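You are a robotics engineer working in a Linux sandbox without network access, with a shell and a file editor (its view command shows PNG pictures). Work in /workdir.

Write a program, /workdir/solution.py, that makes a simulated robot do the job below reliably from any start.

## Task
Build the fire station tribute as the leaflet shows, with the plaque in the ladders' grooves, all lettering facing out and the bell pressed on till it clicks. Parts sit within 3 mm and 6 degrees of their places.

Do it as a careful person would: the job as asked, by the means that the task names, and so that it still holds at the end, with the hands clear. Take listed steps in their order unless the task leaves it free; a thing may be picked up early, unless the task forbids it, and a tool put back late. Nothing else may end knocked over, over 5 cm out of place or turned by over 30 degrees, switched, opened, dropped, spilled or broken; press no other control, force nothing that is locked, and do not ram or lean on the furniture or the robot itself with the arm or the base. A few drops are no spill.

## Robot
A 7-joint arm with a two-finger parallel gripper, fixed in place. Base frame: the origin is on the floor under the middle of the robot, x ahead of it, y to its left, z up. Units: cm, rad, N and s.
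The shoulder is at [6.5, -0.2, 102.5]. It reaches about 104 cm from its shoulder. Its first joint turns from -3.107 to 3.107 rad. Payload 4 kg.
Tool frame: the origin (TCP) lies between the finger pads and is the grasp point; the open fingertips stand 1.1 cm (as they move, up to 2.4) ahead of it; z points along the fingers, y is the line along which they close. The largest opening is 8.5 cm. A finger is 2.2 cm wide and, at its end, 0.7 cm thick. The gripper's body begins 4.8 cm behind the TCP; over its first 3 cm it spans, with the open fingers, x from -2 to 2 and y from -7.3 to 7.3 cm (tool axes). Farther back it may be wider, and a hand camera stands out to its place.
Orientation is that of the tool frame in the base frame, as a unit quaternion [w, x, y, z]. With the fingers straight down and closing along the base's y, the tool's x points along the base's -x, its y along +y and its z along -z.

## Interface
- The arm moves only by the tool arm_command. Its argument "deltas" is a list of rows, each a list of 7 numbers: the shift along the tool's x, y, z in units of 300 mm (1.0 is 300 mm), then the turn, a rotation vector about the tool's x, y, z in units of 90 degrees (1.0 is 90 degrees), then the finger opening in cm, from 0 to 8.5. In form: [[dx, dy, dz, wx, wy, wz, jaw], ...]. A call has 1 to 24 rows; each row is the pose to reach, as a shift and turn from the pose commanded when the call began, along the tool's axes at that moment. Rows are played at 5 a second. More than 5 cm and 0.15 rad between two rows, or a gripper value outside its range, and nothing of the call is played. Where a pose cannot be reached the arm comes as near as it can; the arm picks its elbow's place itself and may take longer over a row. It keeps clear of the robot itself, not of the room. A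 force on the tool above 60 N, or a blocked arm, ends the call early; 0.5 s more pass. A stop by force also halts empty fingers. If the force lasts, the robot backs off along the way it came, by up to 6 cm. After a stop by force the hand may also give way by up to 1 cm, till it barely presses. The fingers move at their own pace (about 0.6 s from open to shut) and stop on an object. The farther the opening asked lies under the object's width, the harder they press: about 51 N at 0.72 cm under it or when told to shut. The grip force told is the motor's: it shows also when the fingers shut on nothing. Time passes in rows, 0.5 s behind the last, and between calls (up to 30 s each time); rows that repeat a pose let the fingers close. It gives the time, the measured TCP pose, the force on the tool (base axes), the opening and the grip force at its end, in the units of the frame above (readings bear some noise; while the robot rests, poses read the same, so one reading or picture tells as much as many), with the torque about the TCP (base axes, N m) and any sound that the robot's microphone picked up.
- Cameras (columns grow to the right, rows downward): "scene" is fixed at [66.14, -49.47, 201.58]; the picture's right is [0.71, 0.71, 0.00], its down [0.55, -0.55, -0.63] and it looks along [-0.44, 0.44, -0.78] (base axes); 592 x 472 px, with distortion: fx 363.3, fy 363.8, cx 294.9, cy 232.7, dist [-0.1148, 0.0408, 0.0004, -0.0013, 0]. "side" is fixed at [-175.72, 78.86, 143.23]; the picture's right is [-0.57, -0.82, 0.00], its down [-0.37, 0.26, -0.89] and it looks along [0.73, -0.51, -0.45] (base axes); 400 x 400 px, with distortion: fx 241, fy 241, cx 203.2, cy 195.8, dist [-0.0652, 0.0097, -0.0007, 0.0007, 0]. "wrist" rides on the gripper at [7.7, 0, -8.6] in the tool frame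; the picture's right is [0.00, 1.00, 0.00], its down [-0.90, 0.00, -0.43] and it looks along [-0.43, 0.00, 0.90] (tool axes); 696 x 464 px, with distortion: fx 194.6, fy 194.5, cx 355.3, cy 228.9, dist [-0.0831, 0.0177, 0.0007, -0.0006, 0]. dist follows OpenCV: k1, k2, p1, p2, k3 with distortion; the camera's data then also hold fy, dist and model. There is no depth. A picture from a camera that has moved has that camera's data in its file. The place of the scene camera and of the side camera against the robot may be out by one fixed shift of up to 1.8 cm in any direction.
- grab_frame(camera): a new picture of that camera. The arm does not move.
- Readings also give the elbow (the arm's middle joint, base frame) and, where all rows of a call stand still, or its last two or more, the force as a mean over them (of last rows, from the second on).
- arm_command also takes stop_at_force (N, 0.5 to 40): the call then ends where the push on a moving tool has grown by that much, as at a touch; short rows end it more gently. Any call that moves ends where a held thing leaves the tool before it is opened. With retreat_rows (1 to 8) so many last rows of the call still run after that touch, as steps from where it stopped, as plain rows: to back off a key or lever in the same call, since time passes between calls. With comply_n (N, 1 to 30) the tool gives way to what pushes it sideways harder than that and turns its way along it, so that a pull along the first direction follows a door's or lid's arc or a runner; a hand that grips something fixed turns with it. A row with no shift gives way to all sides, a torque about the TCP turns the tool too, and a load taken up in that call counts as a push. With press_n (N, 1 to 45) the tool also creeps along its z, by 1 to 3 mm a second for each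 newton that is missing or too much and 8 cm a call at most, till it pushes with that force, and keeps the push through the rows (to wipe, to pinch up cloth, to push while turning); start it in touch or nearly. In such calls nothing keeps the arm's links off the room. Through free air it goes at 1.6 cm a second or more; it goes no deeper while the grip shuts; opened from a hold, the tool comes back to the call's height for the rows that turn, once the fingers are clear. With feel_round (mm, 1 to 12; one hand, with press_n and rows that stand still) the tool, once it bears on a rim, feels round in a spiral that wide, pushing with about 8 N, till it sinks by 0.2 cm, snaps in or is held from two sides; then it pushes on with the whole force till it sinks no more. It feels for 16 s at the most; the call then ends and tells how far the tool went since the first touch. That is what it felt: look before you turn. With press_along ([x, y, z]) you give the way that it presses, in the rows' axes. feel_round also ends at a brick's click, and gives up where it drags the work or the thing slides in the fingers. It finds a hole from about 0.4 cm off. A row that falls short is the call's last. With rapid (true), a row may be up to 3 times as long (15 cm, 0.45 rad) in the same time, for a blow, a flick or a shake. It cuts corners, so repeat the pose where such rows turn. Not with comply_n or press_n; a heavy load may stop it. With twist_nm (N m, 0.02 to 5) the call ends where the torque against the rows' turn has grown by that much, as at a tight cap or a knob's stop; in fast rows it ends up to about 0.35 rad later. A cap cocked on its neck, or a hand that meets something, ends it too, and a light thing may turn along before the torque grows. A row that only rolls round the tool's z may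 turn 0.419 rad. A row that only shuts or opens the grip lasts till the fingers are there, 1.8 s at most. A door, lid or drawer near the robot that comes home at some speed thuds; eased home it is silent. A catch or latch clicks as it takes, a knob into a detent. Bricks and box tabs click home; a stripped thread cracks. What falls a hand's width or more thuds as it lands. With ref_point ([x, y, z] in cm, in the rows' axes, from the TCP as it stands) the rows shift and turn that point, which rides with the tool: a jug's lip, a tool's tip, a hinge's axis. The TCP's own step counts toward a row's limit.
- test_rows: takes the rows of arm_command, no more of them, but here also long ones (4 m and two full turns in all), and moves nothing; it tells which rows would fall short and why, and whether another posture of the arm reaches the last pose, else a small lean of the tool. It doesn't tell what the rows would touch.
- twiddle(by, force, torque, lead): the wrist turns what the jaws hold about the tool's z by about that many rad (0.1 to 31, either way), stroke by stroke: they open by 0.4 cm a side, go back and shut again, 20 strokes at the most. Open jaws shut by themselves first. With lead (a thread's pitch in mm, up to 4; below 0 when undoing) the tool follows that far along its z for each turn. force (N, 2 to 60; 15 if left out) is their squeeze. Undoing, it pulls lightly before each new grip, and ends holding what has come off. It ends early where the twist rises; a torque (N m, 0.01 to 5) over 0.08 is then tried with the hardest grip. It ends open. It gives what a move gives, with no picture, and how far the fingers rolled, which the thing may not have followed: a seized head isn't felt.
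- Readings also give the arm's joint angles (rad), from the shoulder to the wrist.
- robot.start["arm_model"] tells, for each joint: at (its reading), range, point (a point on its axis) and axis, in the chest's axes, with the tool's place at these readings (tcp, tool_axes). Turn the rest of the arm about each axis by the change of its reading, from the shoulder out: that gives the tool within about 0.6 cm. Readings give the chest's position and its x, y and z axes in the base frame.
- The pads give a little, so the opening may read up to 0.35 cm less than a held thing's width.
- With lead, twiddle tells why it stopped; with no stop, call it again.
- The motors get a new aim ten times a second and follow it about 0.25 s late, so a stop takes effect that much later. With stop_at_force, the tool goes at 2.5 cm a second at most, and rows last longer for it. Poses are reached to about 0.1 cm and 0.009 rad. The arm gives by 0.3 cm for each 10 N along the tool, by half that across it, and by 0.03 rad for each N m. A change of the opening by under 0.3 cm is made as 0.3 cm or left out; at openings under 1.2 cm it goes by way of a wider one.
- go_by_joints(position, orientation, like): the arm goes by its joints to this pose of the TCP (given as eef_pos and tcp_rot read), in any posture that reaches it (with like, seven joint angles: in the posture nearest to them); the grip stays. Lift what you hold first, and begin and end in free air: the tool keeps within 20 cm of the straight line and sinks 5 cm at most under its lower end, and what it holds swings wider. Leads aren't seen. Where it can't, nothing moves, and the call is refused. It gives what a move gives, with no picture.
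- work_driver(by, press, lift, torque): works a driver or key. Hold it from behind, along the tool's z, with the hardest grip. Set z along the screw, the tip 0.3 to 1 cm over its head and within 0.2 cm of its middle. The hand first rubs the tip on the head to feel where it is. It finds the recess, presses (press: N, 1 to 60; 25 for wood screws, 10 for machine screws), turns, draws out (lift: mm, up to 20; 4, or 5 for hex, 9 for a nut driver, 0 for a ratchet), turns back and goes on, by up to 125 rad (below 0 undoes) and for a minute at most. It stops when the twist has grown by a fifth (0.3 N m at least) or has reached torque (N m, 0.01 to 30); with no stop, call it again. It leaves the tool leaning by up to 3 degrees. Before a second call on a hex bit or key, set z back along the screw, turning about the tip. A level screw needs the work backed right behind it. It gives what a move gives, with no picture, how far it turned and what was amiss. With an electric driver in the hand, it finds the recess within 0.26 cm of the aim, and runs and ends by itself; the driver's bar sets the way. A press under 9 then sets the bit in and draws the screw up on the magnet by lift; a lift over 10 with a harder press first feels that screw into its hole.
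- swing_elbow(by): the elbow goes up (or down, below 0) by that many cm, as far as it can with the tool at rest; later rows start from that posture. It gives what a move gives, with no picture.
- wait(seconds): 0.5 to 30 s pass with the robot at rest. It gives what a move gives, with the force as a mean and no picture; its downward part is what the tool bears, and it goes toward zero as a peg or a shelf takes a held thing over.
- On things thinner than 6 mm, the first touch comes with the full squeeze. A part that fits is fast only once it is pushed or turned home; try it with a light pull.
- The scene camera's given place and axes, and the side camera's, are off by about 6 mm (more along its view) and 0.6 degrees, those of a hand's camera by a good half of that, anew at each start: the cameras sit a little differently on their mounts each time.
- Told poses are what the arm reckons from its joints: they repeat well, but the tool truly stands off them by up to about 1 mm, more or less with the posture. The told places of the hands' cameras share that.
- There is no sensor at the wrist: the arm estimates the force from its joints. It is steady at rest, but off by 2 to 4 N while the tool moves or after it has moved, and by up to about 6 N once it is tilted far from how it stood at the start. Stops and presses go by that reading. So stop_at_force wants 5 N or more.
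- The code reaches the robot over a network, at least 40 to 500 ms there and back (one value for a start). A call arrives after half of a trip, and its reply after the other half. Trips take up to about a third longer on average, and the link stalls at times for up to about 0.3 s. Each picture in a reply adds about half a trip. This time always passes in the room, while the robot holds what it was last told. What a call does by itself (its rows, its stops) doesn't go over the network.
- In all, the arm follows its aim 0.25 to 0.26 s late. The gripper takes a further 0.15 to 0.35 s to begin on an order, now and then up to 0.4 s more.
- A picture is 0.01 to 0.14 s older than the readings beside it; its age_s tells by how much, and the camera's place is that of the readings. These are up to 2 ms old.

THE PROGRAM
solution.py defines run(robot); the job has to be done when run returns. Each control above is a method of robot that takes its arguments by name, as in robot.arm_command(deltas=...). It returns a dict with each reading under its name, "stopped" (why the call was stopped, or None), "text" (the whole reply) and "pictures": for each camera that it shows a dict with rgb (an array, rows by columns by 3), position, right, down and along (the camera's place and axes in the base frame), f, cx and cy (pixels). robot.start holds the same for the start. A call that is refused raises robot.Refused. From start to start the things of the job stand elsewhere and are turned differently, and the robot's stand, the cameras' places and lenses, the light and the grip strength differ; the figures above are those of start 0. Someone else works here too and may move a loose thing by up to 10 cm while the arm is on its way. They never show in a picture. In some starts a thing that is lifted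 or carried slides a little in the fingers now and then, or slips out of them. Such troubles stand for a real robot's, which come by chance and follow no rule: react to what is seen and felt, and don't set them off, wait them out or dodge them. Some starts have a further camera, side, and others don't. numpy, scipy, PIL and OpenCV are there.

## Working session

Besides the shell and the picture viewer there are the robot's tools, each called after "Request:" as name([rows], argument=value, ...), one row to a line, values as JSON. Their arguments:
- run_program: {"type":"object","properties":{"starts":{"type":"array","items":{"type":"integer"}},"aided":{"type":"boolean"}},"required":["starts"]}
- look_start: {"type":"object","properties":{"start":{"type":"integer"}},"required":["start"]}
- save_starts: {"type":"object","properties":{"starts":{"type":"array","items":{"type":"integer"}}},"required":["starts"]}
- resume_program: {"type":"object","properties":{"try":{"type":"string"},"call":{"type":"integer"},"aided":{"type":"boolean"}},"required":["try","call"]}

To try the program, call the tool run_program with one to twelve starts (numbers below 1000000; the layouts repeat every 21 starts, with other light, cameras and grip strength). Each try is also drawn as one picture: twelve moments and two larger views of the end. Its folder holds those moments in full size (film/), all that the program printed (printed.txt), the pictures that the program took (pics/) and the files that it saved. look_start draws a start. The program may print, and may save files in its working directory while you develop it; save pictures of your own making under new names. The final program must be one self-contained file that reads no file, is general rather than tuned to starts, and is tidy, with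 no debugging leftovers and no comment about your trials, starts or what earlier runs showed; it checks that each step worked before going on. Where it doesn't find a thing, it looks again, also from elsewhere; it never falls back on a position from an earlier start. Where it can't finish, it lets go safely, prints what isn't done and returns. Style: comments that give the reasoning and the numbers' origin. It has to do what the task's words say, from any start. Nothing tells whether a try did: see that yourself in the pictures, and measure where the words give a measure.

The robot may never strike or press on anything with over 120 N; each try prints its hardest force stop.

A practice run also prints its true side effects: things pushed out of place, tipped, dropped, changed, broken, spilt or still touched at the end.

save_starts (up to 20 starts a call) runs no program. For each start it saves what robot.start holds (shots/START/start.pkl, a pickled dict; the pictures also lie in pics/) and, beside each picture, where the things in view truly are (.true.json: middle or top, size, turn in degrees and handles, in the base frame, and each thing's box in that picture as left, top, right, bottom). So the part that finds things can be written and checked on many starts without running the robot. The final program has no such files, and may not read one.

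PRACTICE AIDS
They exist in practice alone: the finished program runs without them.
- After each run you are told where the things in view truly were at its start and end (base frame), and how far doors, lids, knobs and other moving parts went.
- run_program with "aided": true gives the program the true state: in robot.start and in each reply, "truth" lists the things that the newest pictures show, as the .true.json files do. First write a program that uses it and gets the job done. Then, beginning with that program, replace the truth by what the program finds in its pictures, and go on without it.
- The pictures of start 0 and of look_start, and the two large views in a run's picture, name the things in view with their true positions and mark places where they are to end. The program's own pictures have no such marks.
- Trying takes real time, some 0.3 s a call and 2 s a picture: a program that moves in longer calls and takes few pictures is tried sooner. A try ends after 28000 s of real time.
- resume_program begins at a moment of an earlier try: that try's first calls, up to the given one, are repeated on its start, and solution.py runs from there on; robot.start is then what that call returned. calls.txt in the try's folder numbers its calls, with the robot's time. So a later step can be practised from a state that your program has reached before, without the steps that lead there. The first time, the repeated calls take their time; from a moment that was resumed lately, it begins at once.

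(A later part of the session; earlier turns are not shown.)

```bash
cd /workdir; cat > tab.py <<'E'
import json,pickle,numpy as np
for s in range(20):
    d=pickle.load(open(f'shots/{s}/start.pkl','rb'))
    T={}
    for c in ['scene','wrist','side']:
        try: 
            for t in json.load(open(f'shots/{s}/pics/000_{c}.true.json'))['things']: T[(t['name'],tuple(t['centre']))]=t
        except Exception as e: print(e)
    b=[t for t in T.values() if 'finished' in t['name']][0]
    a=np.radians(b['yaw']);R=np.array([[np.cos(a),np.sin(a)],[-np.sin(a),np.cos(a)]])
    c=np.array(b['centre'][:2])-R.T@[21.5,-4]
    print('==',s,d['eef_pos'],d['tcp_rot'],'base',c.round(1),b['centre'][2],b['yaw'], d['chest position'], [(k,v['rgb'].shape[:2],v['f']) for k,v in d['pictures'].items()])
    o=''
    for t in sorted(T.values(),key=lambda t:t['name']):
        p=R@(np.array(t['centre'][:2])-c)
        o+=f" {t['name'].replace('model ','').replace('number ','').replace('name ','')[:9]} {p[0]:.1f},{p[1]:.1f},{(t['yaw']-b['yaw']+180)%360-180:.0f};"
    print(o)
E
python3 tab.py
```

```text
== 0 [21.26, 38.74, 109.49] [0.0, 0.0, 1.0, 0.0] base [49.  46.2] 78.6 -45.0 [-0.02, -0.0, 102.48] [('scene', (472, 592), 363.3), ('wrist', (464, 696), 194.6), ('side', (400, 400), 241.0)]
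 black pla -22.5,0.9,0; blue proj 0.0,-4.0,0; finished  21.5,-4.0,0; gold bell -4.4,-15.0,172; gold plat -22.5,-13.1,0; gold four 27.5,-8.0,152; gold two  -28.6,-18.8,-48; grooved l 17.5,4.9,0; grooved l 25.0,4.9,0; large red 0.0,-0.0,0; red top b 23.6,-19.0,-5; white pla -22.5,-6.1,0; yellow hy -25.2,4.3,78;
== 1 [45.98, -1.33, 102.22] [0.0, 0.002, 1.0, 0.0] base [45.4 42.6] 78.6 -45.0 [0.01, -0.0, 102.48] [('scene', (472, 592), 309.0), ('wrist', (464, 696), 194.6), ('side', (400, 400), 261.6)]
 black pla -22.5,1.1,0; finished  21.5,-4.0,0; gold bell 29.6,3.2,73; gold plat -22.5,-12.9,0; gold four 26.7,-10.9,76; gold two  -14.3,-20.1,-63; grooved l 17.5,5.1,0; grooved l 25.0,5.1,0; red top b 10.1,-19.8,163; white pla -22.5,-6.0,0; yellow hy -29.9,5.1,-70;
== 2 [40.71, 21.48, 109.38] [-0.001, 0.0, 1.0, 0.001] base [49.  46.2] 78.6 -45.0 [-0.0, 0.01, 102.48] [('scene', (472, 592), 347.5), ('wrist', (464, 696), 194.6), ('side', (400, 400), 303.4)]
 black pla -22.5,0.9,0; blue proj 0.0,-4.0,0; finished  21.5,-4.0,0; gold bell 24.5,-15.4,140; gold plat -22.5,-13.1,0; gold four -13.2,-21.2,17; gold two  -30.8,-11.6,154; grooved l 17.5,4.9,0; grooved l 25.0,4.9,0; large red 0.0,-0.0,0; red top b 7.6,-13.8,-25; white pla -22.5,-6.1,0; yellow hy -29.6,6.6,-102;
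== 3 [8.59, 46.57, 104.4] [0.0, 0.0, 1.0, 0.0] base [56.  46.1] 78.6 -45.0 [0.01, 0.0, 102.48] [('scene', (472, 592), 417.9), ('wrist', (464, 696), 194.6), ('side', (400, 400), 387.9)]
 black pla -22.5,1.1,0; finished  21.5,-4.0,0; gold bell 14.1,-18.7,-39; gold plat -22.5,-12.9,0; gold four -3.7,-21.0,23; gold two  -22.1,-9.7,-78; grooved l 17.5,5.1,0; grooved l 25.0,5.1,0; red top b 30.9,-6.5,-57; white pla -22.5,-6.0,0; yellow hy -13.2,-1.5,54;
== 4 [41.63, 19.57, 104.9] [0.0, 0.001, 1.0, 0.0] base [52.5 35.5] 78.6 -45.0 [0.01, 0.0, 102.49] [('scene', (472, 592), 303.1), ('wrist', (464, 696), 194.6), ('side', (400, 400), 266.9)]
 black pla -22.6,1.0,0; blue proj 0.0,-4.0,0; finished  21.5,-4.0,0; gold bell -5.6,-19.8,-144; gold plat -22.6,-13.0,0; gold four -16.0,-1.2,135; gold two  -15.8,-17.2,-138; grooved l 17.5,5.0,0; grooved l 25.0,5.0,0; large red -0.1,0.0,0; red top b 20.6,-13.4,-30; white pla -22.5,-6.0,0; yellow hy -21.3,4.8,-46;
== 5 [24.68, 38.8, 108.39] [0.0, 0.0, 1.0, 0.0] base [45.4 42.6] 78.6 -45.0 [-0.01, -0.01, 102.47] [('scene', (472, 592), 479.0), ('wrist', (464, 696), 194.6), ('side', (400, 400), 428.6)]
 black pla -22.5,1.1,0; blue proj 0.0,-4.0,0; finished  21.5,-4.0,0; gold plat -22.5,-12.9,0; gold four 30.6,11.9,6; gold two  13.3,-17.9,43; grooved l 17.5,5.1,0; grooved l 25.0,5.1,0; large red 0.1,0.0,0; red top b 18.7,-1.2,2; white pla -22.5,-6.0,0; yellow hy -17.5,-19.1,7;
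== 6 [53.6, -9.23, 101.3] [0.001, -0.001, 1.0, -0.001] base [45.4 35.5] 78.6 -45.0 [0.01, 0.01, 102.49] [('scene', (472, 592), 334.7), ('wrist', (464, 696), 194.6), ('side', (400, 400), 311.6)]
 black pla -22.5,1.1,0; finished  21.5,-4.0,0; gold bell 29.2,-5.2,102; gold plat -22.5,-12.9,0; gold four -15.7,-2.0,-99; gold two  -31.7,-5.4,-83; grooved l 17.5,5.1,0; grooved l 25.0,5.1,0; red top b 23.5,-13.6,-60; white pla -22.5,-6.0,0; yellow hy -30.2,-11.7,-132;
== 7 [45.18, -8.51, 109.02] [0.0, 0.0, 1.0, 0.0] base [45.4 35.5] 78.6 -45.0 [0.03, 0.02, 102.46] [('scene', (472, 592), 327.6), ('wrist', (464, 696), 194.6), ('side', (400, 400), 266.6)]
 black pla -22.5,1.1,0; finished  21.5,-4.0,0; gold bell 26.0,-13.8,-93; gold plat -22.5,-12.9,0; gold four 14.7,-19.8,-120; gold two  -28.2,-2.9,-71; grooved l 17.5,5.1,0; grooved l 25.0,5.1,0; red top b 4.8,-17.2,1; white pla -22.5,-6.0,0; yellow hy -20.8,8.2,131;
== 8 [31.57, 33.42, 109.59] [0.0, 0.0, 1.0, 0.0] base [59.6 42.6] 78.6 -45.0 [-0.01, -0.0, 102.47] [('scene', (472, 592), 433.5), ('wrist', (464, 696), 194.6), ('side', (400, 400), 505.9)]
 black pla -22.6,1.0,0; blue proj 0.0,-4.0,0; finished  21.5,-4.0,0; gold bell 15.8,-18.4,-22; gold plat -22.6,-13.0,0; gold four 28.9,-14.9,-117; gold two  -24.2,-9.5,2; grooved l 17.5,5.0,0; grooved l 25.0,5.0,0; large red -0.1,0.0,0; red top b 20.8,-16.2,90; white pla -22.6,-6.1,0; yellow hy 5.9,-18.7,-108;
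== 9 [45.97, -2.13, 107.14] [0.001, 0.001, 1.0, 0.0] base [41.9 46.2] 78.6 -45.0 [-0.01, -0.01, 102.49] [('scene', (472, 592), 355.3), ('wrist', (464, 696), 194.6), ('side', (400, 400), 456.9)]
 black pla -22.5,0.9,0; finished  21.5,-4.0,0; gold bell 31.3,-4.5,130; gold plat -22.5,-13.1,0; gold four 26.2,-9.4,-9; gold two  -14.2,0.0,71; grooved l 17.5,4.9,0; grooved l 25.0,4.9,0; red top b 0.0,-15.0,0; white pla -22.4,-6.1,0; yellow hy -32.2,-6.9,34;
== 10 [46.0, -1.48, 105.31] [0.001, 0.001, 1.0, 0.0] base [49.  46.2] 78.6 -45.0 [-0.02, 0.01, 102.49] [('scene', (472, 592), 462.4), ('wrist', (464, 696), 194.6), ('side', (400, 400), 246.6)]
 black pla -22.5,0.9,0; finished  21.5,-4.0,0; gold bell 5.3,-14.3,-2; gold plat -22.5,-13.1,0; gold four 13.7,-16.0,-89; gold two  -23.9,-3.0,-77; grooved l 17.5,4.9,0; grooved l 25.0,4.9,0; red top b 15.9,-3.2,-92; white pla -22.5,-6.1,0; yellow hy -20.5,6.3,-15;
== 11 [12.45, 35.46, 108.5] [0.0, 0.0, 1.0, 0.0] base [45.4 42.6] 78.6 -45.0 [0.0, -0.01, 102.48] [('scene', (472, 592), 458.3), ('wrist', (464, 696), 194.6), ('side', (400, 400), 217.4)]
 black pla -22.5,1.1,0; finished  21.5,-4.0,0; gold plat -22.5,-12.9,0; gold four -2.5,-18.9,-1; gold two  -14.6,-12.1,78; grooved l 17.5,5.1,0; grooved l 25.0,5.1,0; red top b 26.6,-0.7,-2; white pla -22.5,-6.0,0; yellow hy -29.1,-3.6,-19;
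== 12 [25.12, 38.52, 99.69] [0.0, 0.0, 1.0, 0.0] base [49.  46.2] 78.6 -45.0 [-0.02, -0.01, 102.49] [('scene', (472, 592), 349.2), ('wrist', (464, 696), 194.6), ('side', (400, 400), 283.6)]
 black pla -22.5,0.9,0; blue proj 0.0,-4.0,0; finished  21.5,-4.0,0; gold bell 1.4,-16.0,-84; gold plat -22.5,-13.1,0; gold four 32.9,-3.4,-126; gold two  -18.4,-18.3,-98; grooved l 17.5,4.9,0; grooved l 25.0,4.9,0; large red 0.0,-0.0,0; red top b 26.1,-19.1,-172; white pla -22.5,-6.1,0; yellow hy -13.2,-4.2,-89;
== 13 [54.32, 1.49, 100.13] [0.0, 0.0, 1.0, 0.0] base [45.4 35.5] 78.6 -45.0 [-0.0, -0.02, 102.48] [('scene', (472, 592), 341.0), ('wrist', (464, 696), 194.6), ('side', (400, 400), 390.5)]
 black pla -22.5,1.1,0; blue proj 0.0,-4.0,0; finished  21.5,-4.0,0; gold bell 32.0,0.9,-164; gold plat -22.5,-12.9,0; gold four 24.7,-11.3,-88; grooved l 17.5,5.1,0; grooved l 25.0,5.1,0; large red 0.0,0.1,0; red top b 16.2,-12.4,93; white pla -22.5,-6.0,0; yellow hy -21.6,6.2,5;
== 14 [45.67, 9.57, 104.72] [0.0, 0.0, 1.0, 0.0] base [41.9 46.2] 78.6 -45.0 [0.01, -0.01, 102.47] [('scene', (472, 592), 475.4), ('wrist', (464, 696), 194.6), ('side', (400, 400), 230.5)]
 black pla -22.5,0.9,0; finished  21.5,-4.0,0; gold bell 28.9,-3.9,44; gold plat -22.5,-13.1,0; gold four -0.1,-17.1,-18; gold two  -22.0,4.7,1; grooved l 17.5,4.9,0; grooved l 25.0,4.9,0; red top b 18.0,-16.4,89; white pla -22.4,-6.1,0; yellow hy -31.7,-5.6,-142;
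== 15 [10.76, 44.72, 101.34] [0.002, 0.0, 1.0, 0.002] base [45.4 49.7] 78.6 -45.0 [0.01, -0.0, 102.49] [('scene', (472, 592), 330.1), ('wrist', (464, 696), 194.6), ('side', (400, 400), 268.0)]
 black pla -22.4,1.0,0; blue proj 0.0,-4.0,0; finished  21.5,-4.0,0; gold bell 29.6,-12.4,-33; gold plat -22.4,-13.0,0; gold four 28.1,12.3,137; gold two  -15.6,-9.5,77; grooved l 17.5,5.1,0; grooved l 25.0,5.1,0; large red 0.1,0.0,0; red top b 7.4,-15.5,153; white pla -22.5,-6.0,0; yellow hy -27.6,5.8,123;
== 16 [43.87, 13.8, 100.99] [0.0, -0.001, 1.0, 0.0] base [49.  46.2] 78.6 -45.0 [0.0, -0.0, 102.49] [('scene', (472, 592), 301.0), ('wrist', (464, 696), 194.6), ('side', (400, 400), 379.6)]
 black pla -22.5,0.9,0; blue proj 0.0,-4.0,0; finished  21.5,-4.0,0; gold bell 16.6,-19.5,-126; gold plat -22.5,-13.1,0; gold four 27.8,-16.8,-151; gold two  -19.9,8.0,-170; grooved l 17.5,4.9,0; grooved l 25.0,4.9,0; large red 0.0,-0.0,0; red top b -1.8,-13.4,-5; white pla -22.5,-6.1,0; yellow hy -19.2,-19.8,129;
== 17 [30.51, 32.44, 108.36] [0.0, 0.0, 1.0, 0.0] base [41.9 46.1] 78.6 -45.0 [-0.01, 0.01, 102.49] [('scene', (472, 592), 343.5), ('wrist', (464, 696), 194.6), ('side', (400, 400), 507.4)]
 black pla -22.6,1.0,0; blue proj 0.0,-4.0,0; finished  21.5,-4.0,0; gold bell 5.6,-16.9,102; gold plat -22.6,-13.0,0; gold four -14.1,-18.9,71; gold two  -5.3,-16.9,141; grooved l 17.5,5.0,0; grooved l 25.0,5.0,0; large red -0.1,0.0,0; red top b 14.4,-2.5,-94; white pla -22.5,-6.0,0; yellow hy -24.8,-2.8,4;
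== 18 [30.2, 38.67, 100.68] [0.0, 0.001, 1.0, 0.001] base [49.  46.2] 78.6 -45.0 [-0.01, -0.02, 102.48] [('scene', (472, 592), 392.9), ('wrist', (464, 696), 194.6), ('side', (400, 400), 244.7)]
 black pla -22.5,0.9,0; blue proj 0.0,-4.0,0; finished  21.5,-4.0,0; gold bell 28.0,-5.1,-23; gold plat -22.5,-13.1,0; gold four 28.3,9.7,-64; gold two  -32.2,1.5,126; grooved l 17.5,4.9,0; grooved l 25.0,4.9,0; large red 0.0,-0.0,0; red top b 2.1,-18.6,151; white pla -22.5,-6.1,0; yellow hy -29.6,-18.8,-158;
== 19 [18.35, 42.15, 108.2] [0.0, 0.001, 1.0, 0.0] base [56.  39.1] 78.6 -45.0 [0.01, 0.03, 102.47] [('scene', (472, 592), 374.3), ('wrist', (464, 696), 194.6), ('side', (400, 400), 344.5)]
 black pla -22.4,1.0,0; finished  21.5,-4.0,0; gold bell -2.5,-14.2,-34; gold plat -22.4,-13.0,0; gold four 29.6,-1.2,-179; gold two  -32.0,-0.6,115; grooved l 17.5,5.1,0; grooved l 25.0,5.1,0; red top b -21.8,-19.7,-15; white pla -22.5,-6.0,0; yellow hy -16.3,-5.7,-128;
```

```bash
cd /workdir; cat > explib.py <<'E'
import numpy as np, cv2, pickle
from scipy.spatial.transform import Rotation as Rot
def q2R(q): return Rot.from_quat([q[1],q[2],q[3],q[0]]).as_matrix()
def R2q(R):
    q=Rot.from_matrix(R).as_quat(); return [q[3],q[0],q[1],q[2]]
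def Rz(a): return Rot.from_euler('z',a,degrees=True).as_matrix()
def Rx(a): return Rot.from_euler('x',a,degrees=True).as_matrix()
def Ry(a): return Rot.from_euler('y',a,degrees=True).as_matrix()
DOWN=np.diag([-1.,1,-1])
class Arm:
    def __init__(s,robot):
        s.r=robot; s.last=robot.start
        s.p=np.array(robot.start['eef_pos'],float); s.R=q2R(robot.start['tcp_rot']); s.jaw=8.5; s.n=0; s.log=[]
    def go(s,p,R=None,jaw=None,step=4.0,hold=1,**kw):
        R=s.R if R is None else R; p=np.array(p,float)
        if jaw is not None: s.jaw=jaw
        while True:
            d=s.R.T@(p-s.p); w=Rot.from_matrix(s.R.T@R).as_rotvec()
            n=int(max(1,np.ceil(np.linalg.norm(d)/step),np.ceil(np.linalg.norm(w)/0.13)))
            m=min(n,22)
            rows=[[*(d*k/n/30),*(w*k/n/(np.pi/2)),s.jaw] for k in range(1,m+1)]
            rows+= [rows[-1]]*hold
            o=s.r.arm_command(deltas=[[float(x) for x in r] for r in rows],**kw); s.last=o
            if o['stopped']:
                print('STOP',o['stopped']); s.p=np.array(o['eef_pos']); s.R=q2R(o['tcp_rot']); return o
            s.p=s.p+s.R@d*m/n; s.R=s.R@Rot.from_rotvec(w*m/n).as_matrix()
            if m==n: return o
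    def snap(s,name,cam='wrist'):
        o=s.r.grab_frame(camera=cam)
        pic=o['pictures'][cam]
        d=dict(pic=pic,**{k:v for k,v in o.items() if k!='pictures'},cmd_p=s.p,cmd_R=s.R)
        pickle.dump(d,open(f'{name}.pkl','wb')); cv2.imwrite(f'{name}.png',pic['rgb'][:,:,::-1])
        return o
E
cat explib.py > solution.py; cat >> solution.py <<'E'
def run(robot):
    a=Arm(robot)
    B=Rz(-45); O=np.array([49.0,46.2,74.9])
    def pose(yaw=0,tilt=0): # yaw 0: camera on the robot's side, looking to +v
        return B@Rz(90+yaw)@Ry(-tilt)@DOWN
    def W(u,v,z): return O+B@np.array([u,v,z])
    o=a.go(W(0,-10,30),pose()); print(o['text']); print(o.keys(), o['pictures'].keys())
    o=a.snap('a0'); print(o['text'], o.keys())
    a.go(W(0,2,25),pose(0,30)); a.snap('a1')
    a.go(W(0,12,25),pose(0,30)); a.snap('a2')
    a.go(W(0,0,25),pose(0,0))
    a.go(W(0,0,8),pose(0,0)); a.snap('a3')
    a.go(W(0,0,12),pose(0,-25)); a.snap('a4')
    a.go(W(0,-10,20),pose(0,0))
    a.go(W(21,-6,14),pose(0,0)); a.snap('a5')
    a.go(W(0,-10,20),pose(0,0))
    a.go(W(-22,-10,10),pose(0,0)); o=a.snap('a6')
    print(o['text'])
E
```

```text
(no output)
```

Request:
run_program(starts=[0], aided=true)

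```text
start 0: the program ran to its end; ended at 19 s after 17 calls; force stops 0; side effects: none; picture: runs/002_start0/film.png
truly, at the start (base frame, cm): black name plate middle [33.8, 62.8, 76.4], turned -45.0 degrees; gold name plate middle [23.9, 52.9, 76.4], turned -45.0 degrees; white name plate middle [28.8, 57.8, 76.4], turned -45.0 degrees; gold number two block middle [15.5, 53.2, 75.6], turned -93.0 degrees; gold number four block middle [62.8, 21.1, 75.6], turned 107.0 degrees; grooved model ladder middle [64.9, 37.3, 79.7], turned -45.0 degrees; grooved model ladder middle [70.2, 32.0, 79.7], turned -45.0 degrees; finished plaque middle [61.4, 28.2, 78.6], turned -45.0 degrees; red top beam middle [52.3, 16.1, 75.9], turned -50.0 degrees; yellow model hydrant middle [34.3, 67.1, 77.6], turned 33.0 degrees; gold model bell middle [35.3, 38.7, 76.3], turned 127.0 degrees; blue project board middle [46.2, 43.4, 75.1], turned -45.0 degrees; large red hexagon base middle [49.0, 46.2, 76.4], turned -45.0 degrees
truly, at the end (base frame, cm): black name plate middle [33.8, 62.8, 76.4], turned -45.0 degrees; gold name plate middle [23.9, 52.9, 76.4], turned -45.0 degrees; white name plate middle [28.8, 57.8, 76.4], turned -45.0 degrees; gold number two block middle [15.5, 53.2, 75.6], turned -93.0 degrees; gold number four block middle [62.8, 21.1, 75.6], turned 107.0 degrees; grooved model ladder middle [64.9, 37.3, 79.7], turned -45.0 degrees; grooved model ladder middle [70.2, 32.0, 79.7], turned -45.0 degrees; finished plaque middle [61.4, 28.2, 78.6], turned -45.0 degrees; red top beam middle [52.3, 16.1, 75.9], turned -50.0 degrees; yellow model hydrant middle [34.3, 67.1, 77.6], turned 33.0 degrees; gold model bell middle [35.3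, 38.7, 76.3], turned 127.0 degrees; blue project board middle [46.2, 43.4, 75.1], turned -45.0 degrees; large red hexagon base middle [49.0, 46.2, 76.4], turned -45.0 degrees; leaflet middle [63.3, 69.3, 87.3], turned -49.0 degrees; small red hexagon middle [16.5, 91.4, 74.8], turned -45.0 degrees; black packet middle [23.2, 97.4, 74.9], turned -42.0 degrees
t: 2.2
eef_pos: [42.02, 39.13, 104.97]
tcp_rot: [-0.002, -0.382, 0.924, -0.001]
force: [0.0, -0.6, -0.2]
moment: [0.19, -0.12, -0.04]
finger_gap: 8.53
finger_force: 0.0
joint angles: [0.784, 0.552, -0.08, 1.098, 0.042, 1.496, 3.07]
elbow: [22.01, 15.11, 138.32]
joints allow a turn about the tool's z of: [6.283, 0.0]
chest position: [-0.02, -0.0, 102.48]
chest axes: [[1.0, -0.0001, 0.0], [0.0001, 1.0, 0.0], [0.0, 0.0, 1.0]]
dict_keys(['stopped', 'text', 't', 'eef_pos', 'tcp_rot', 'force', 'moment', 'finger_gap', 'finger_force', 'joint angles', 'elbow', "joints allow a turn about the tool's z of", 'chest position', 'chest axes', 'truth', 'pictures']) dict_keys([])
taken dict_keys(['stopped', 'text', 'taken', 'truth', 'pictures'])
taken
```

```bash
cd /workdir; ls -R runs/002_start0; cat runs/002_start0/calls.txt; cat runs/002_start0/printed.txt | head -40; python3 -c "
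import cv2
for n in ['a1','a2','a3','a4','a5','a6','a0']:
    im=cv2.imread(f'runs/002_start0/{n}.png'); 
    if im is not None: cv2.imwrite(f'pics/{n}.png',cv2.resize(cv2.rotate(im,cv2.ROTATE_180),None,fx=2.5,fy=2.5,interpolation=cv2.INTER_CUBIC))
"
```

```text
runs/002_start0:
a0.pkl
a0.png
a1.pkl
a1.png
a2.pkl
a2.png
a3.pkl
a3.png
a4.pkl
a4.png
a5.pkl
a5.png
a6.pkl
a6.png
calls.txt
film
film.png
pics
printed.txt
solution.py

runs/002_start0/film:
00_0s.png
01_0s.png
02_6s.png
03_6s.png
04_6s.png
05_11s.png
06_11s.png
07_17s.png
08_17s.png
09_17s.png
10_19s.png
11_19s.png

runs/002_start0/pics:
000_scene.json
000_scene.png
000_side.json
000_side.png
000_wrist.json
000_wrist.png
002_wrist.json
002_wrist.png
004_wrist.json
004_wrist.png
007_wrist.json
007_wrist.png
010_wrist.json
010_wrist.png
013_wrist.json
013_wrist.png
016_wrist.json
016_wrist.png
020_wrist.json
020_wrist.png
1 2.2 s arm_command
2 2.3 s grab_frame
3 4.1 s arm_command
4 4.1 s grab_frame
5 5.5 s arm_command
6 5.6 s grab_frame
7 7.4 s arm_command
8 9.1 s arm_command
9 9.2 s grab_frame
10 10.7 s arm_command
11 10.8 s grab_frame
12 13.1 s arm_command
13 15.2 s arm_command
14 15.2 s grab_frame
15 17.2 s arm_command
16 19.4 s arm_command
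17 19.4 s grab_frame
t: 2.2
eef_pos: [42.02, 39.13, 104.97]
tcp_rot: [-0.002, -0.382, 0.924, -0.001]
force: [0.0, -0.6, -0.2]
moment: [0.19, -0.12, -0.04]
finger_gap: 8.53
finger_force: 0.0
joint angles: [0.784, 0.552, -0.08, 1.098, 0.042, 1.496, 3.07]
elbow: [22.01, 15.11, 138.32]
joints allow a turn about the tool's z of: [6.283, 0.0]
chest position: [-0.02, -0.0, 102.48]
chest axes: [[1.0, -0.0001, 0.0], [0.0001, 1.0, 0.0], [0.0, 0.0, 1.0]]
dict_keys(['stopped', 'text', 't', 'eef_pos', 'tcp_rot', 'force', 'moment', 'finger_gap', 'finger_force', 'joint angles', 'elbow', "joints allow a turn about the tool's z of", 'chest position', 'chest axes', 'truth', 'pictures']) dict_keys([])
taken dict_keys(['stopped', 'text', 'taken', 'truth', 'pictures'])
taken
```

View /workdir/runs/002_start0/film.png

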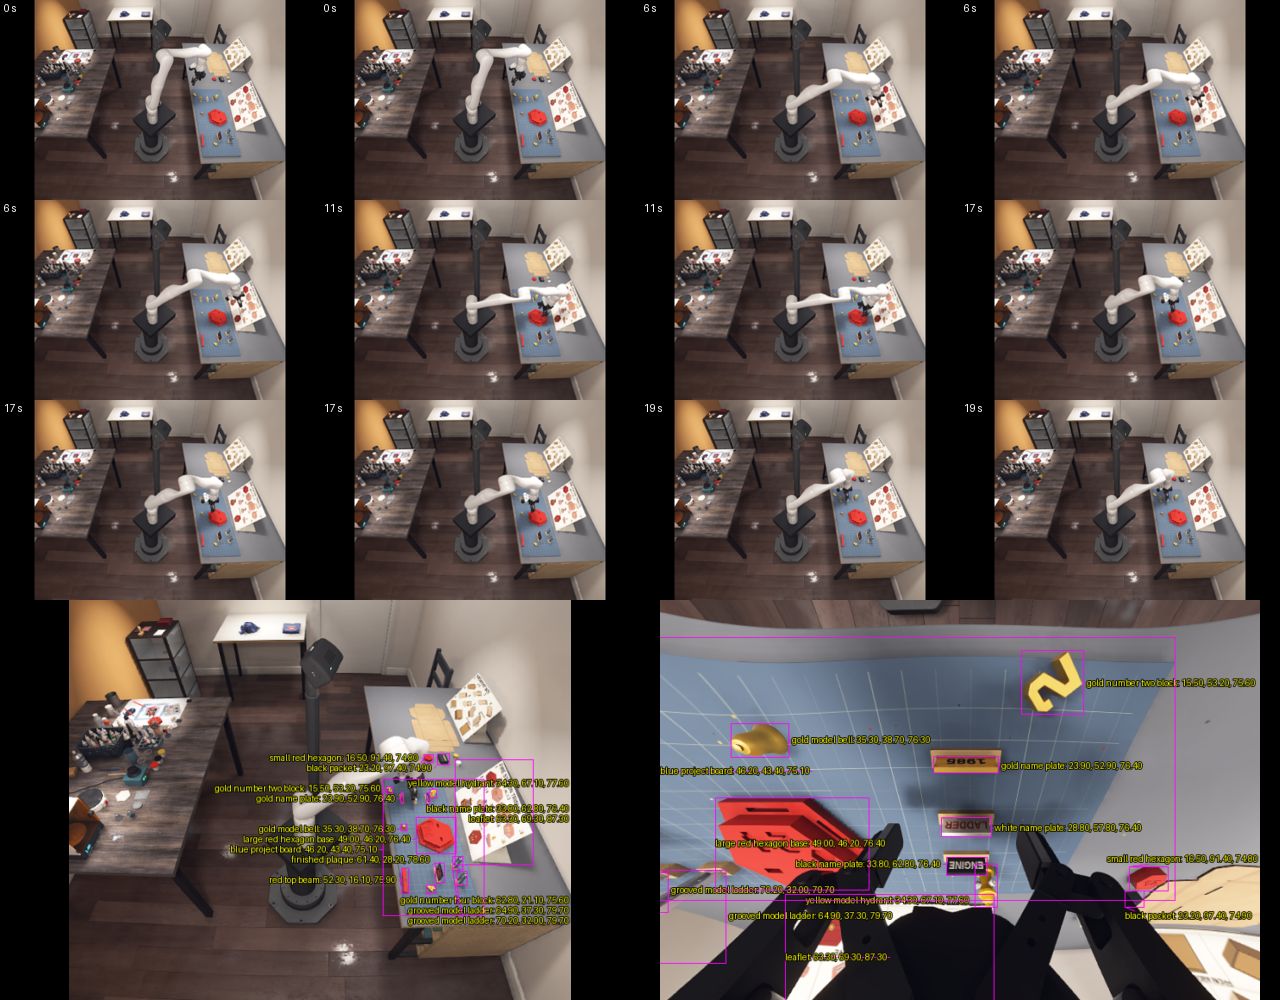

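View /workdir/pics/a2.png

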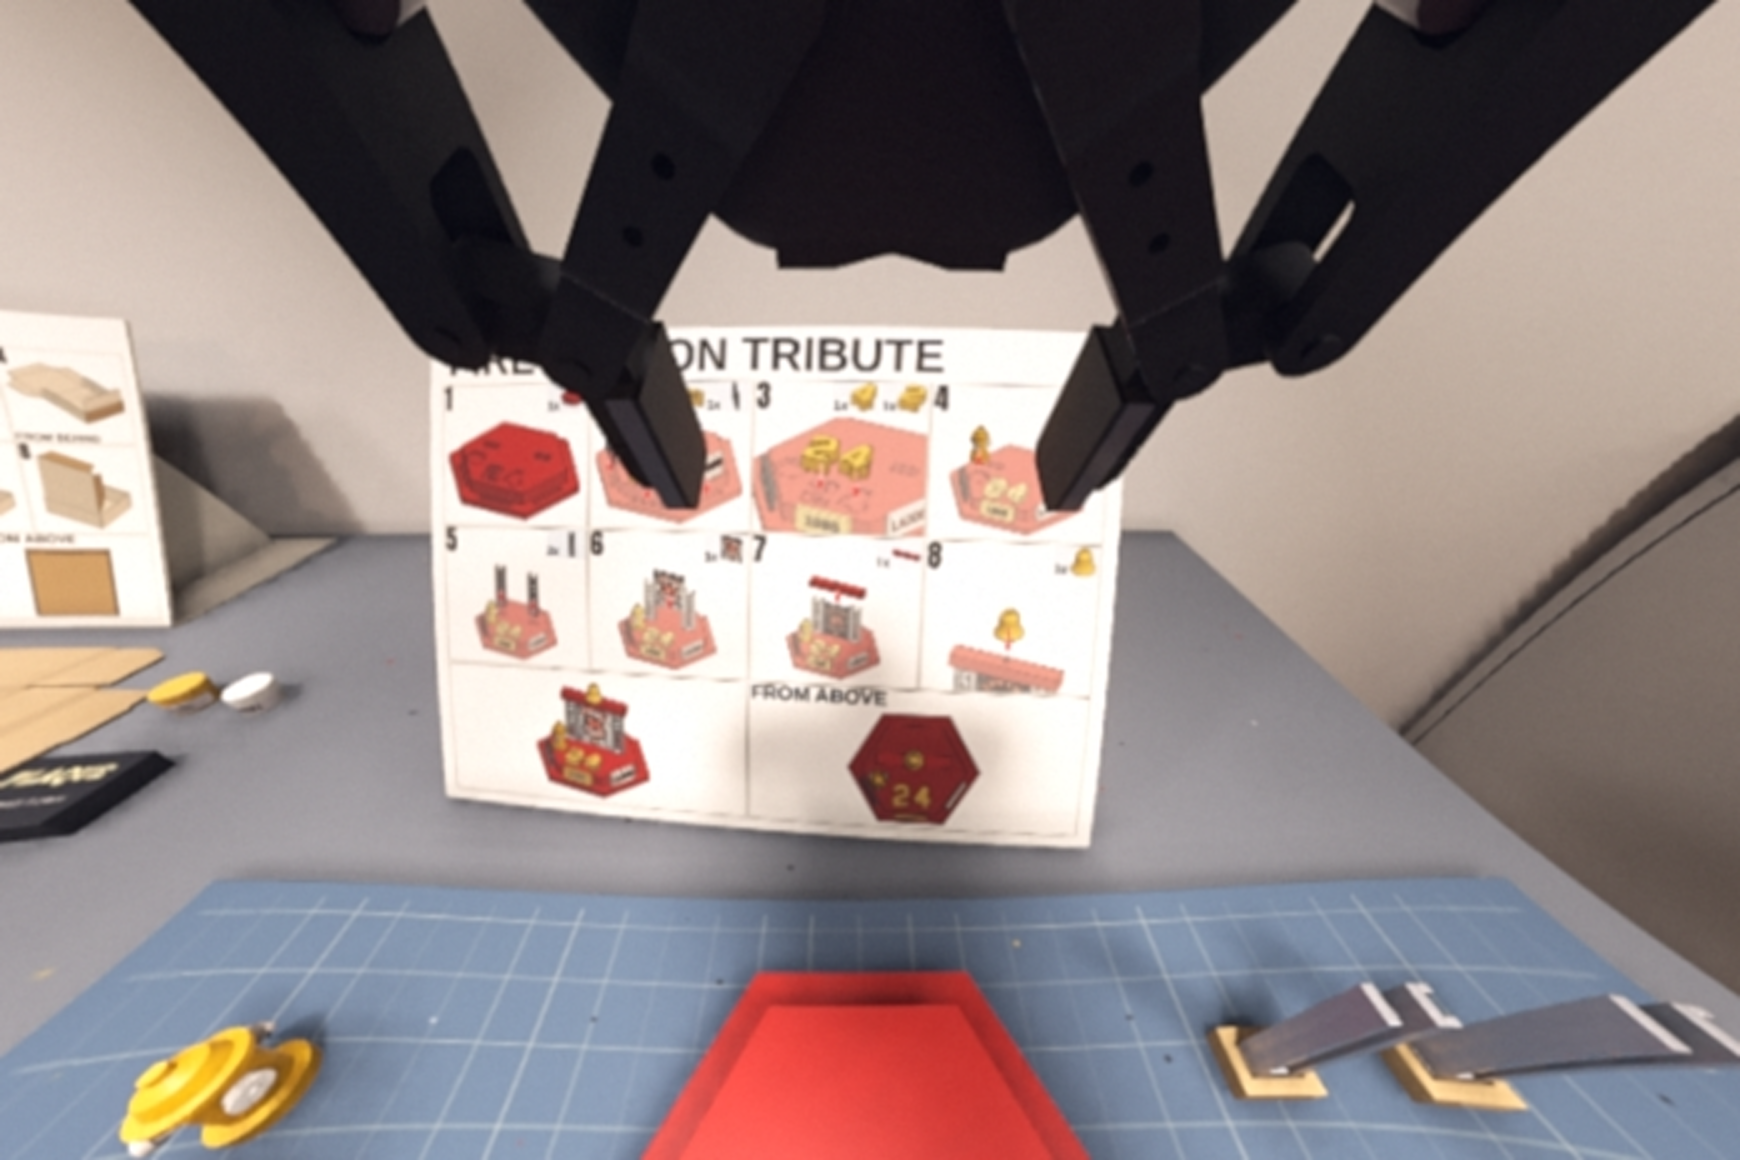

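View /workdir/pics/a3.png

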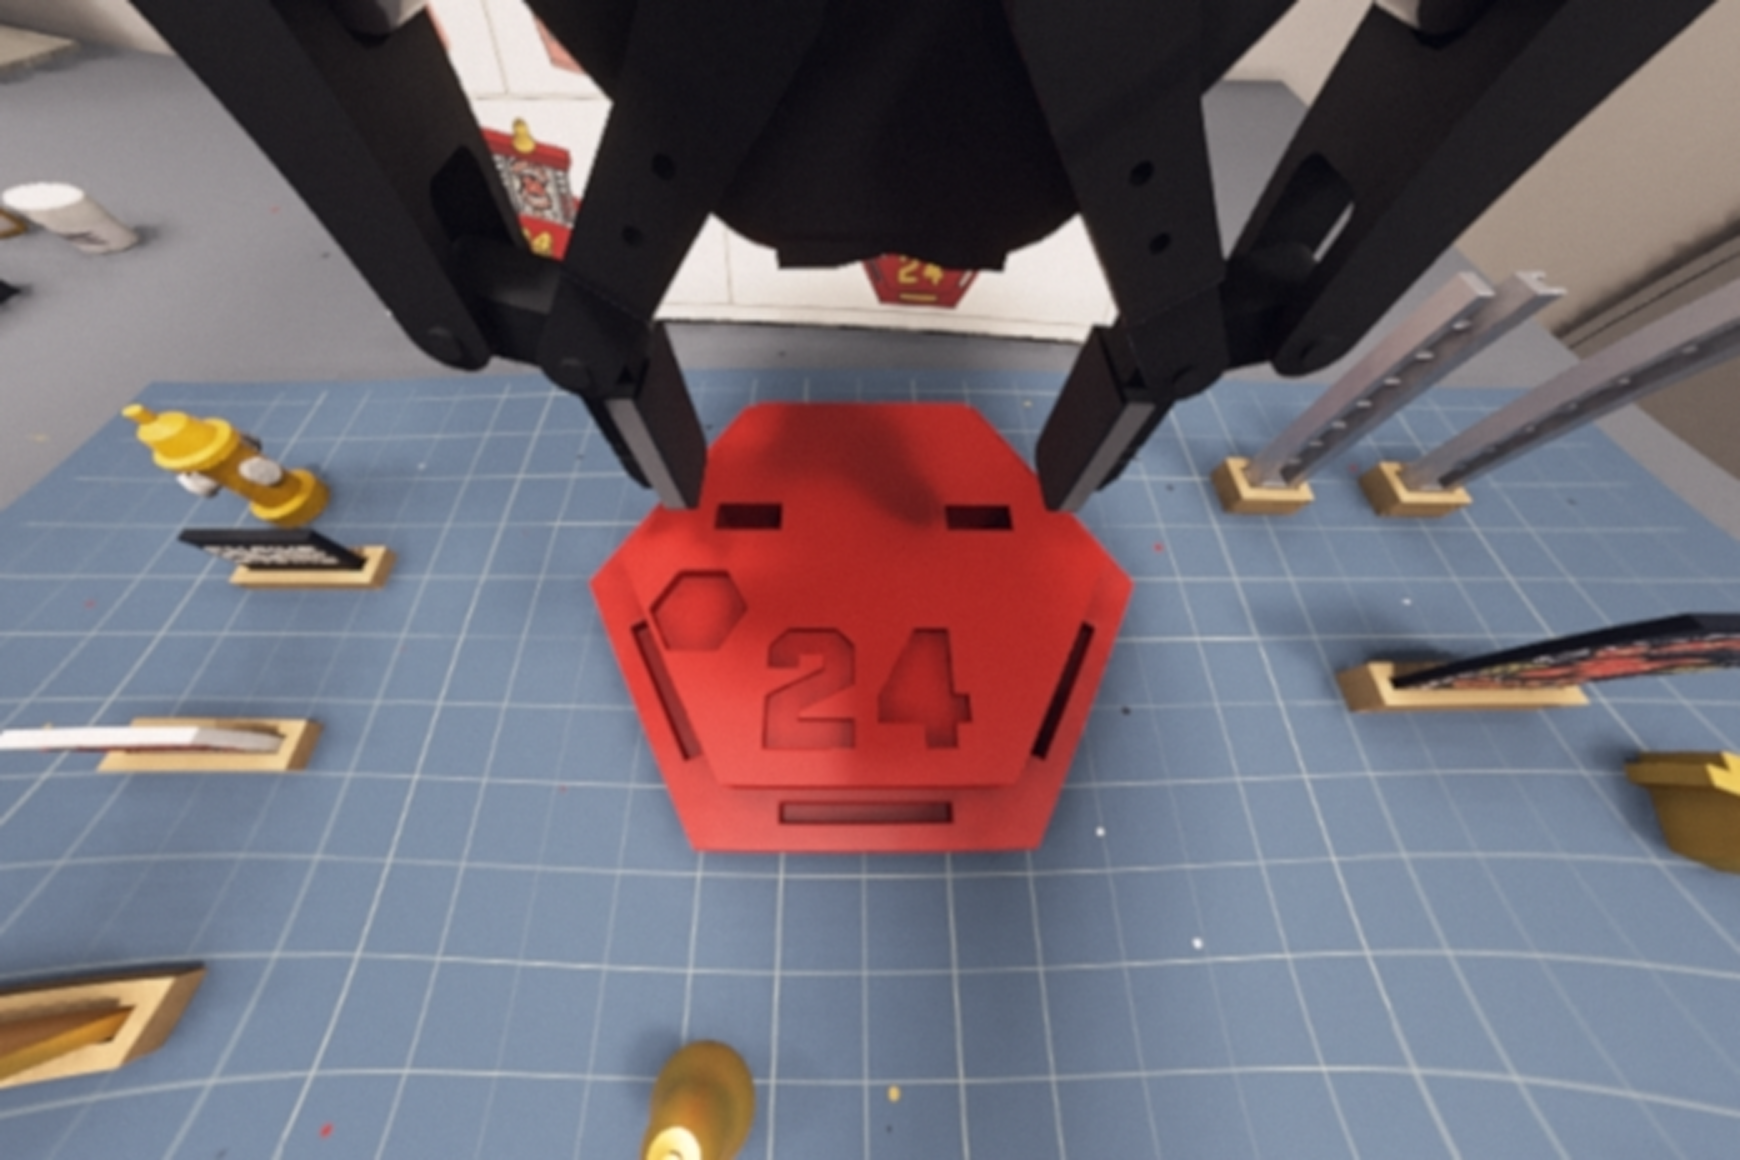

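View /workdir/pics/a5.png

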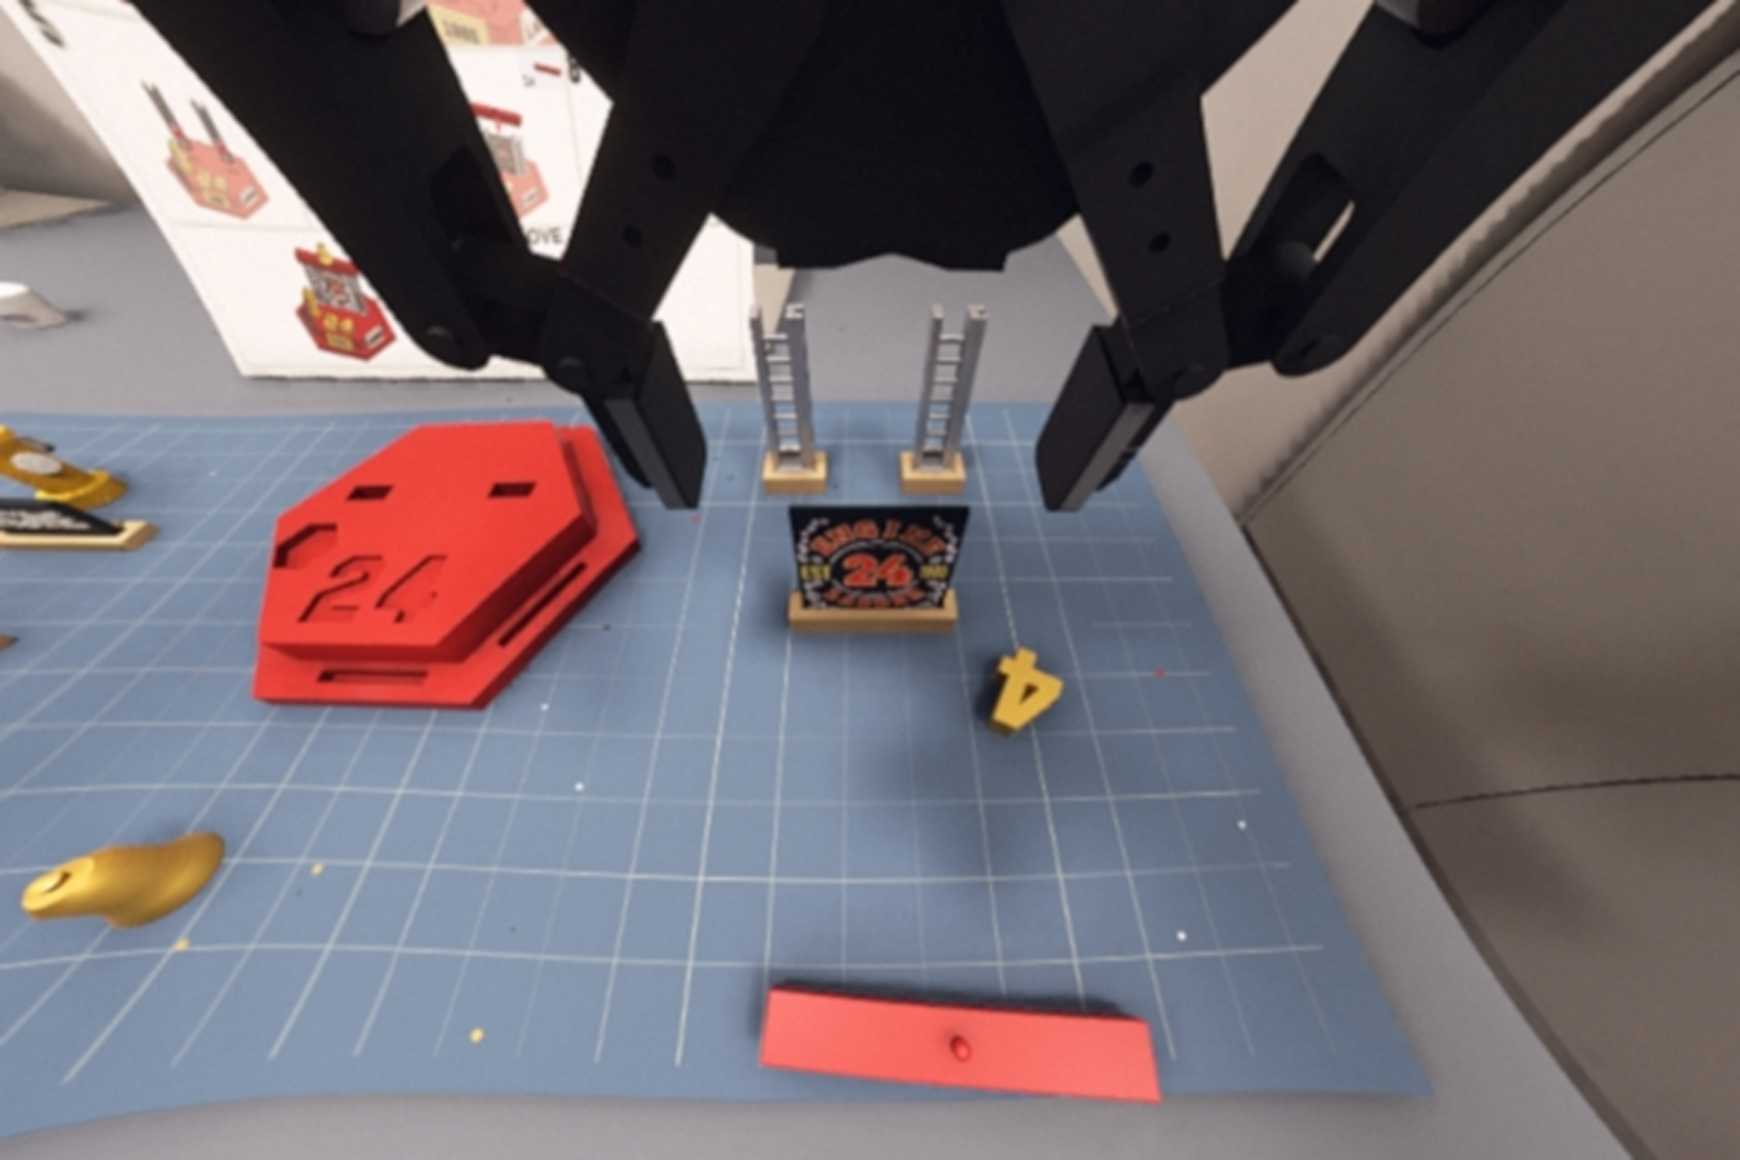

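```bash
cd /workdir; python3 -c "
import pickle
d=pickle.load(open('runs/002_start0/a2.pkl','rb'))
print(d['truth']); print({k:v for k,v in d['pic'].items() if k!='rgb'}); print(d['cmd_p'],d['cmd_R'])
"; cat runs/002_start0/pics/007_wrist.json
```

```text
[{'name': 'black name plate', 'centre': [33.8, 62.8, 76.4], 'size': [5.0, 0.5, 3.0], 'yaw': -45.0, 'tilt': 0, 'foot_top_z': [74.9, 77.9]}, {'name': 'gold name plate', 'centre': [23.9, 52.9, 76.4], 'size': [5.0, 0.5, 3.0], 'yaw': -45.0, 'tilt': 0, 'foot_top_z': [74.9, 77.9]}, {'name': 'white name plate', 'centre': [28.8, 57.8, 76.4], 'size': [5.0, 0.5, 3.0], 'yaw': -45.0, 'tilt': 0, 'foot_top_z': [74.9, 77.9]}, {'name': 'gold number two block', 'centre': [15.5, 53.2, 75.6], 'size': [2.4, 3.4, 1.4], 'yaw': -93.0, 'tilt': 0, 'foot_top_z': [74.9, 76.3]}, {'name': 'gold number four block', 'centre': [62.8, 21.1, 75.6], 'size': [2.5, 3.4, 1.4], 'yaw': 107.0, 'tilt': 0, 'foot_top_z': [74.9, 76.3]}, {'name': 'grooved model ladder', 'centre': [64.9, 37.3, 79.7], 'size': [2.2, 1.0, 9.6], 'yaw': -45.0, 'tilt': 0, 'foot_top_z': [74.9, 84.5]}, {'name': 'grooved model ladder', 'centre': [70.2, 32.0, 79.7], 'size': [2.2, 1.0, 9.6], 'yaw': -45.0, 'tilt': 0, 'foot_top_z': [74.9, 84.5]}, {'name': 'finished plaque', 'centre': [61.4, 28.2, 78.6], 'size': [6.1, 0.4, 7.4], 'yaw': -45.0, 'tilt': 0, 'foot_top_z': [74.9, 82.3]}, {'name': 'red top beam', 'centre': [52.3, 16.1, 75.9], 'size': [11.2, 1.8, 2.0], 'yaw': -50.0, 'tilt': 0, 'foot_top_z': [74.9, 76.9]}, {'name': 'yellow model hydrant', 'centre': [34.3, 67.1, 77.6], 'size': [3.0, 2.9, 5.5], 'yaw': 33.0, 'tilt': 0, 'foot_top_z': [74.9, 80.4]}, {'name': 'gold model bell', 'centre': [35.3, 38.7, 76.3], 'size': [2.8, 2.8, 2.8], 'yaw': 127.0, 'tilt': 0, 'foot_top_z': [74.9, 77.7]}, {'name':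 'leaflet', 'centre': [63.3, 69.3, 87.3], 'size': [42.0, 19.3, 26.5], 'yaw': -49.0, 'tilt': 0, 'foot_top_z': [74.0, 100.5]}, {'name': 'large red hexagon base', 'centre': [49.0, 46.2, 76.4], 'size': [20.0, 17.3, 3.0], 'yaw': -45.0, 'tilt': 0, 'foot_top_z': [74.9, 77.9]}, {'name': 'blue project board', 'centre': [46.2, 43.4, 75.1], 'size': [76.0, 33.0, 2.3], 'yaw': -45.0, 'tilt': 0, 'foot_top_z': [74.0, 76.3]}]
{'position': array([ 49.87,  46.95, 103.53]), 'right': array([-0.7052,  0.709 ,  0.0064]), 'down': array([0.408 , 0.3982, 0.8216]), 'along': array([ 0.58  ,  0.5819, -0.57  ]), 'f': 194.6, 'cx': 355.3, 'cy': 228.9, 'fy': 194.5, 'dist': array([-0.0831,  0.0177,  0.0007, -0.0006,  0.    ]), 'model': 'radial', 'age_s': 0.018}
[57.48528137 54.68528137 99.9       ] [[-6.12372436e-01 -7.07106781e-01  3.53553391e-01]
 [-6.12372436e-01  7.07106781e-01  3.53553391e-01]
 [-5.00000000e-01 -2.34002640e-17 -8.66025404e-01]]
{"position": [49.87, 46.95, 103.53], "right": [-0.7052, 0.709, 0.0064], "down": [0.408, 0.3982, 0.8216], "along": [0.58, 0.5819, -0.57], "f": 194.6, "cx": 355.3, "cy": 228.9, "fy": 194.5, "dist": [-0.0831, 0.0177, 0.0007, -0.0006, 0], "model": "radial", "age_s": 0.018}
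```

```bash
cd /workdir; cat explib.py > solution.py; cat >> solution.py <<'E'
def run(robot):
    a=Arm(robot)
    B=Rz(-45); O=np.array([49.0,46.2,74.9])
    def pose(yaw=0,tilt=0): return B@Rz(90+yaw)@Ry(-tilt)@DOWN
    def W(u,v,z): return O+B@np.array([u,v,z])
    a.go(W(0,-10,30),pose())
    L=Rz(-49); LO=np.array([63.3,69.3,74.0])+L@[0,-9.65,0]
    t=np.radians(36); up=L@[0,np.sin(t),np.cos(t)]; n=L@[0,-np.cos(t),np.sin(t)]; rt=L@[1,0,0]
    k=0
    for s,us in ((29,(-15,-5,5,15)),(20,(15,5,-5,-15)),(11,(-10,10))):
        for u in us:
            o=a.go(LO+up*s+rt*u+n*3.5,pose(-4,48)); a.snap(f'l{k}'); k+=1
    a.go(W(0,0,25),pose(0,0))
    # the base from straight above
    for i,(u,v) in enumerate([(0,4),(0,8),(-5,6),(5,6),(0,11)]):
        a.go(W(u,v,5.5),pose(0,0)); a.snap(f'b{i}')
    a.go(W(0,0,20),pose(0,0))
    for i,(u,v,z) in enumerate([(17.5,10,12),(21.2,12,12),(25,10,12),(21.2,5,12),(21.5,2,12),(21.5,-4,10)]):
        a.go(W(u,v,z),pose(0,0)); a.snap(f'c{i}')
    a.go(W(23.6,-14,12),pose(0,0));a.go(W(23.6,-14,4),pose(0,0)); a.snap('d0')
    a.go(W(23.6,-19,4),pose(0,20)); a.snap('d1')
    a.go(W(-4.4,-15,10),pose(0,0));a.go(W(-4.4,-15,4),pose(0,0)); a.snap('e0')
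    a.go(W(-4.4,-15,4),pose(0,30)); a.snap('e1')
    a.go(W(-4.4,-15,12),pose(0,0))
    a.go(W(-25.2,4.3,12),pose(0,0));a.go(W(-25.2,4.3,7),pose(0,0)); a.snap('f0')
    a.go(W(-25.2,11,7),pose(0,0)); a.snap('f1')
    a.go(W(-22.5,-6,7),pose(0,0)); a.snap('f2')
    a.go(W(-22.5,-13,5),pose(0,20)); a.snap('f3')
    a.go(W(-28.6,-12,5),pose(0,0)); a.snap('f4')
E
```

```text
(no output)
```

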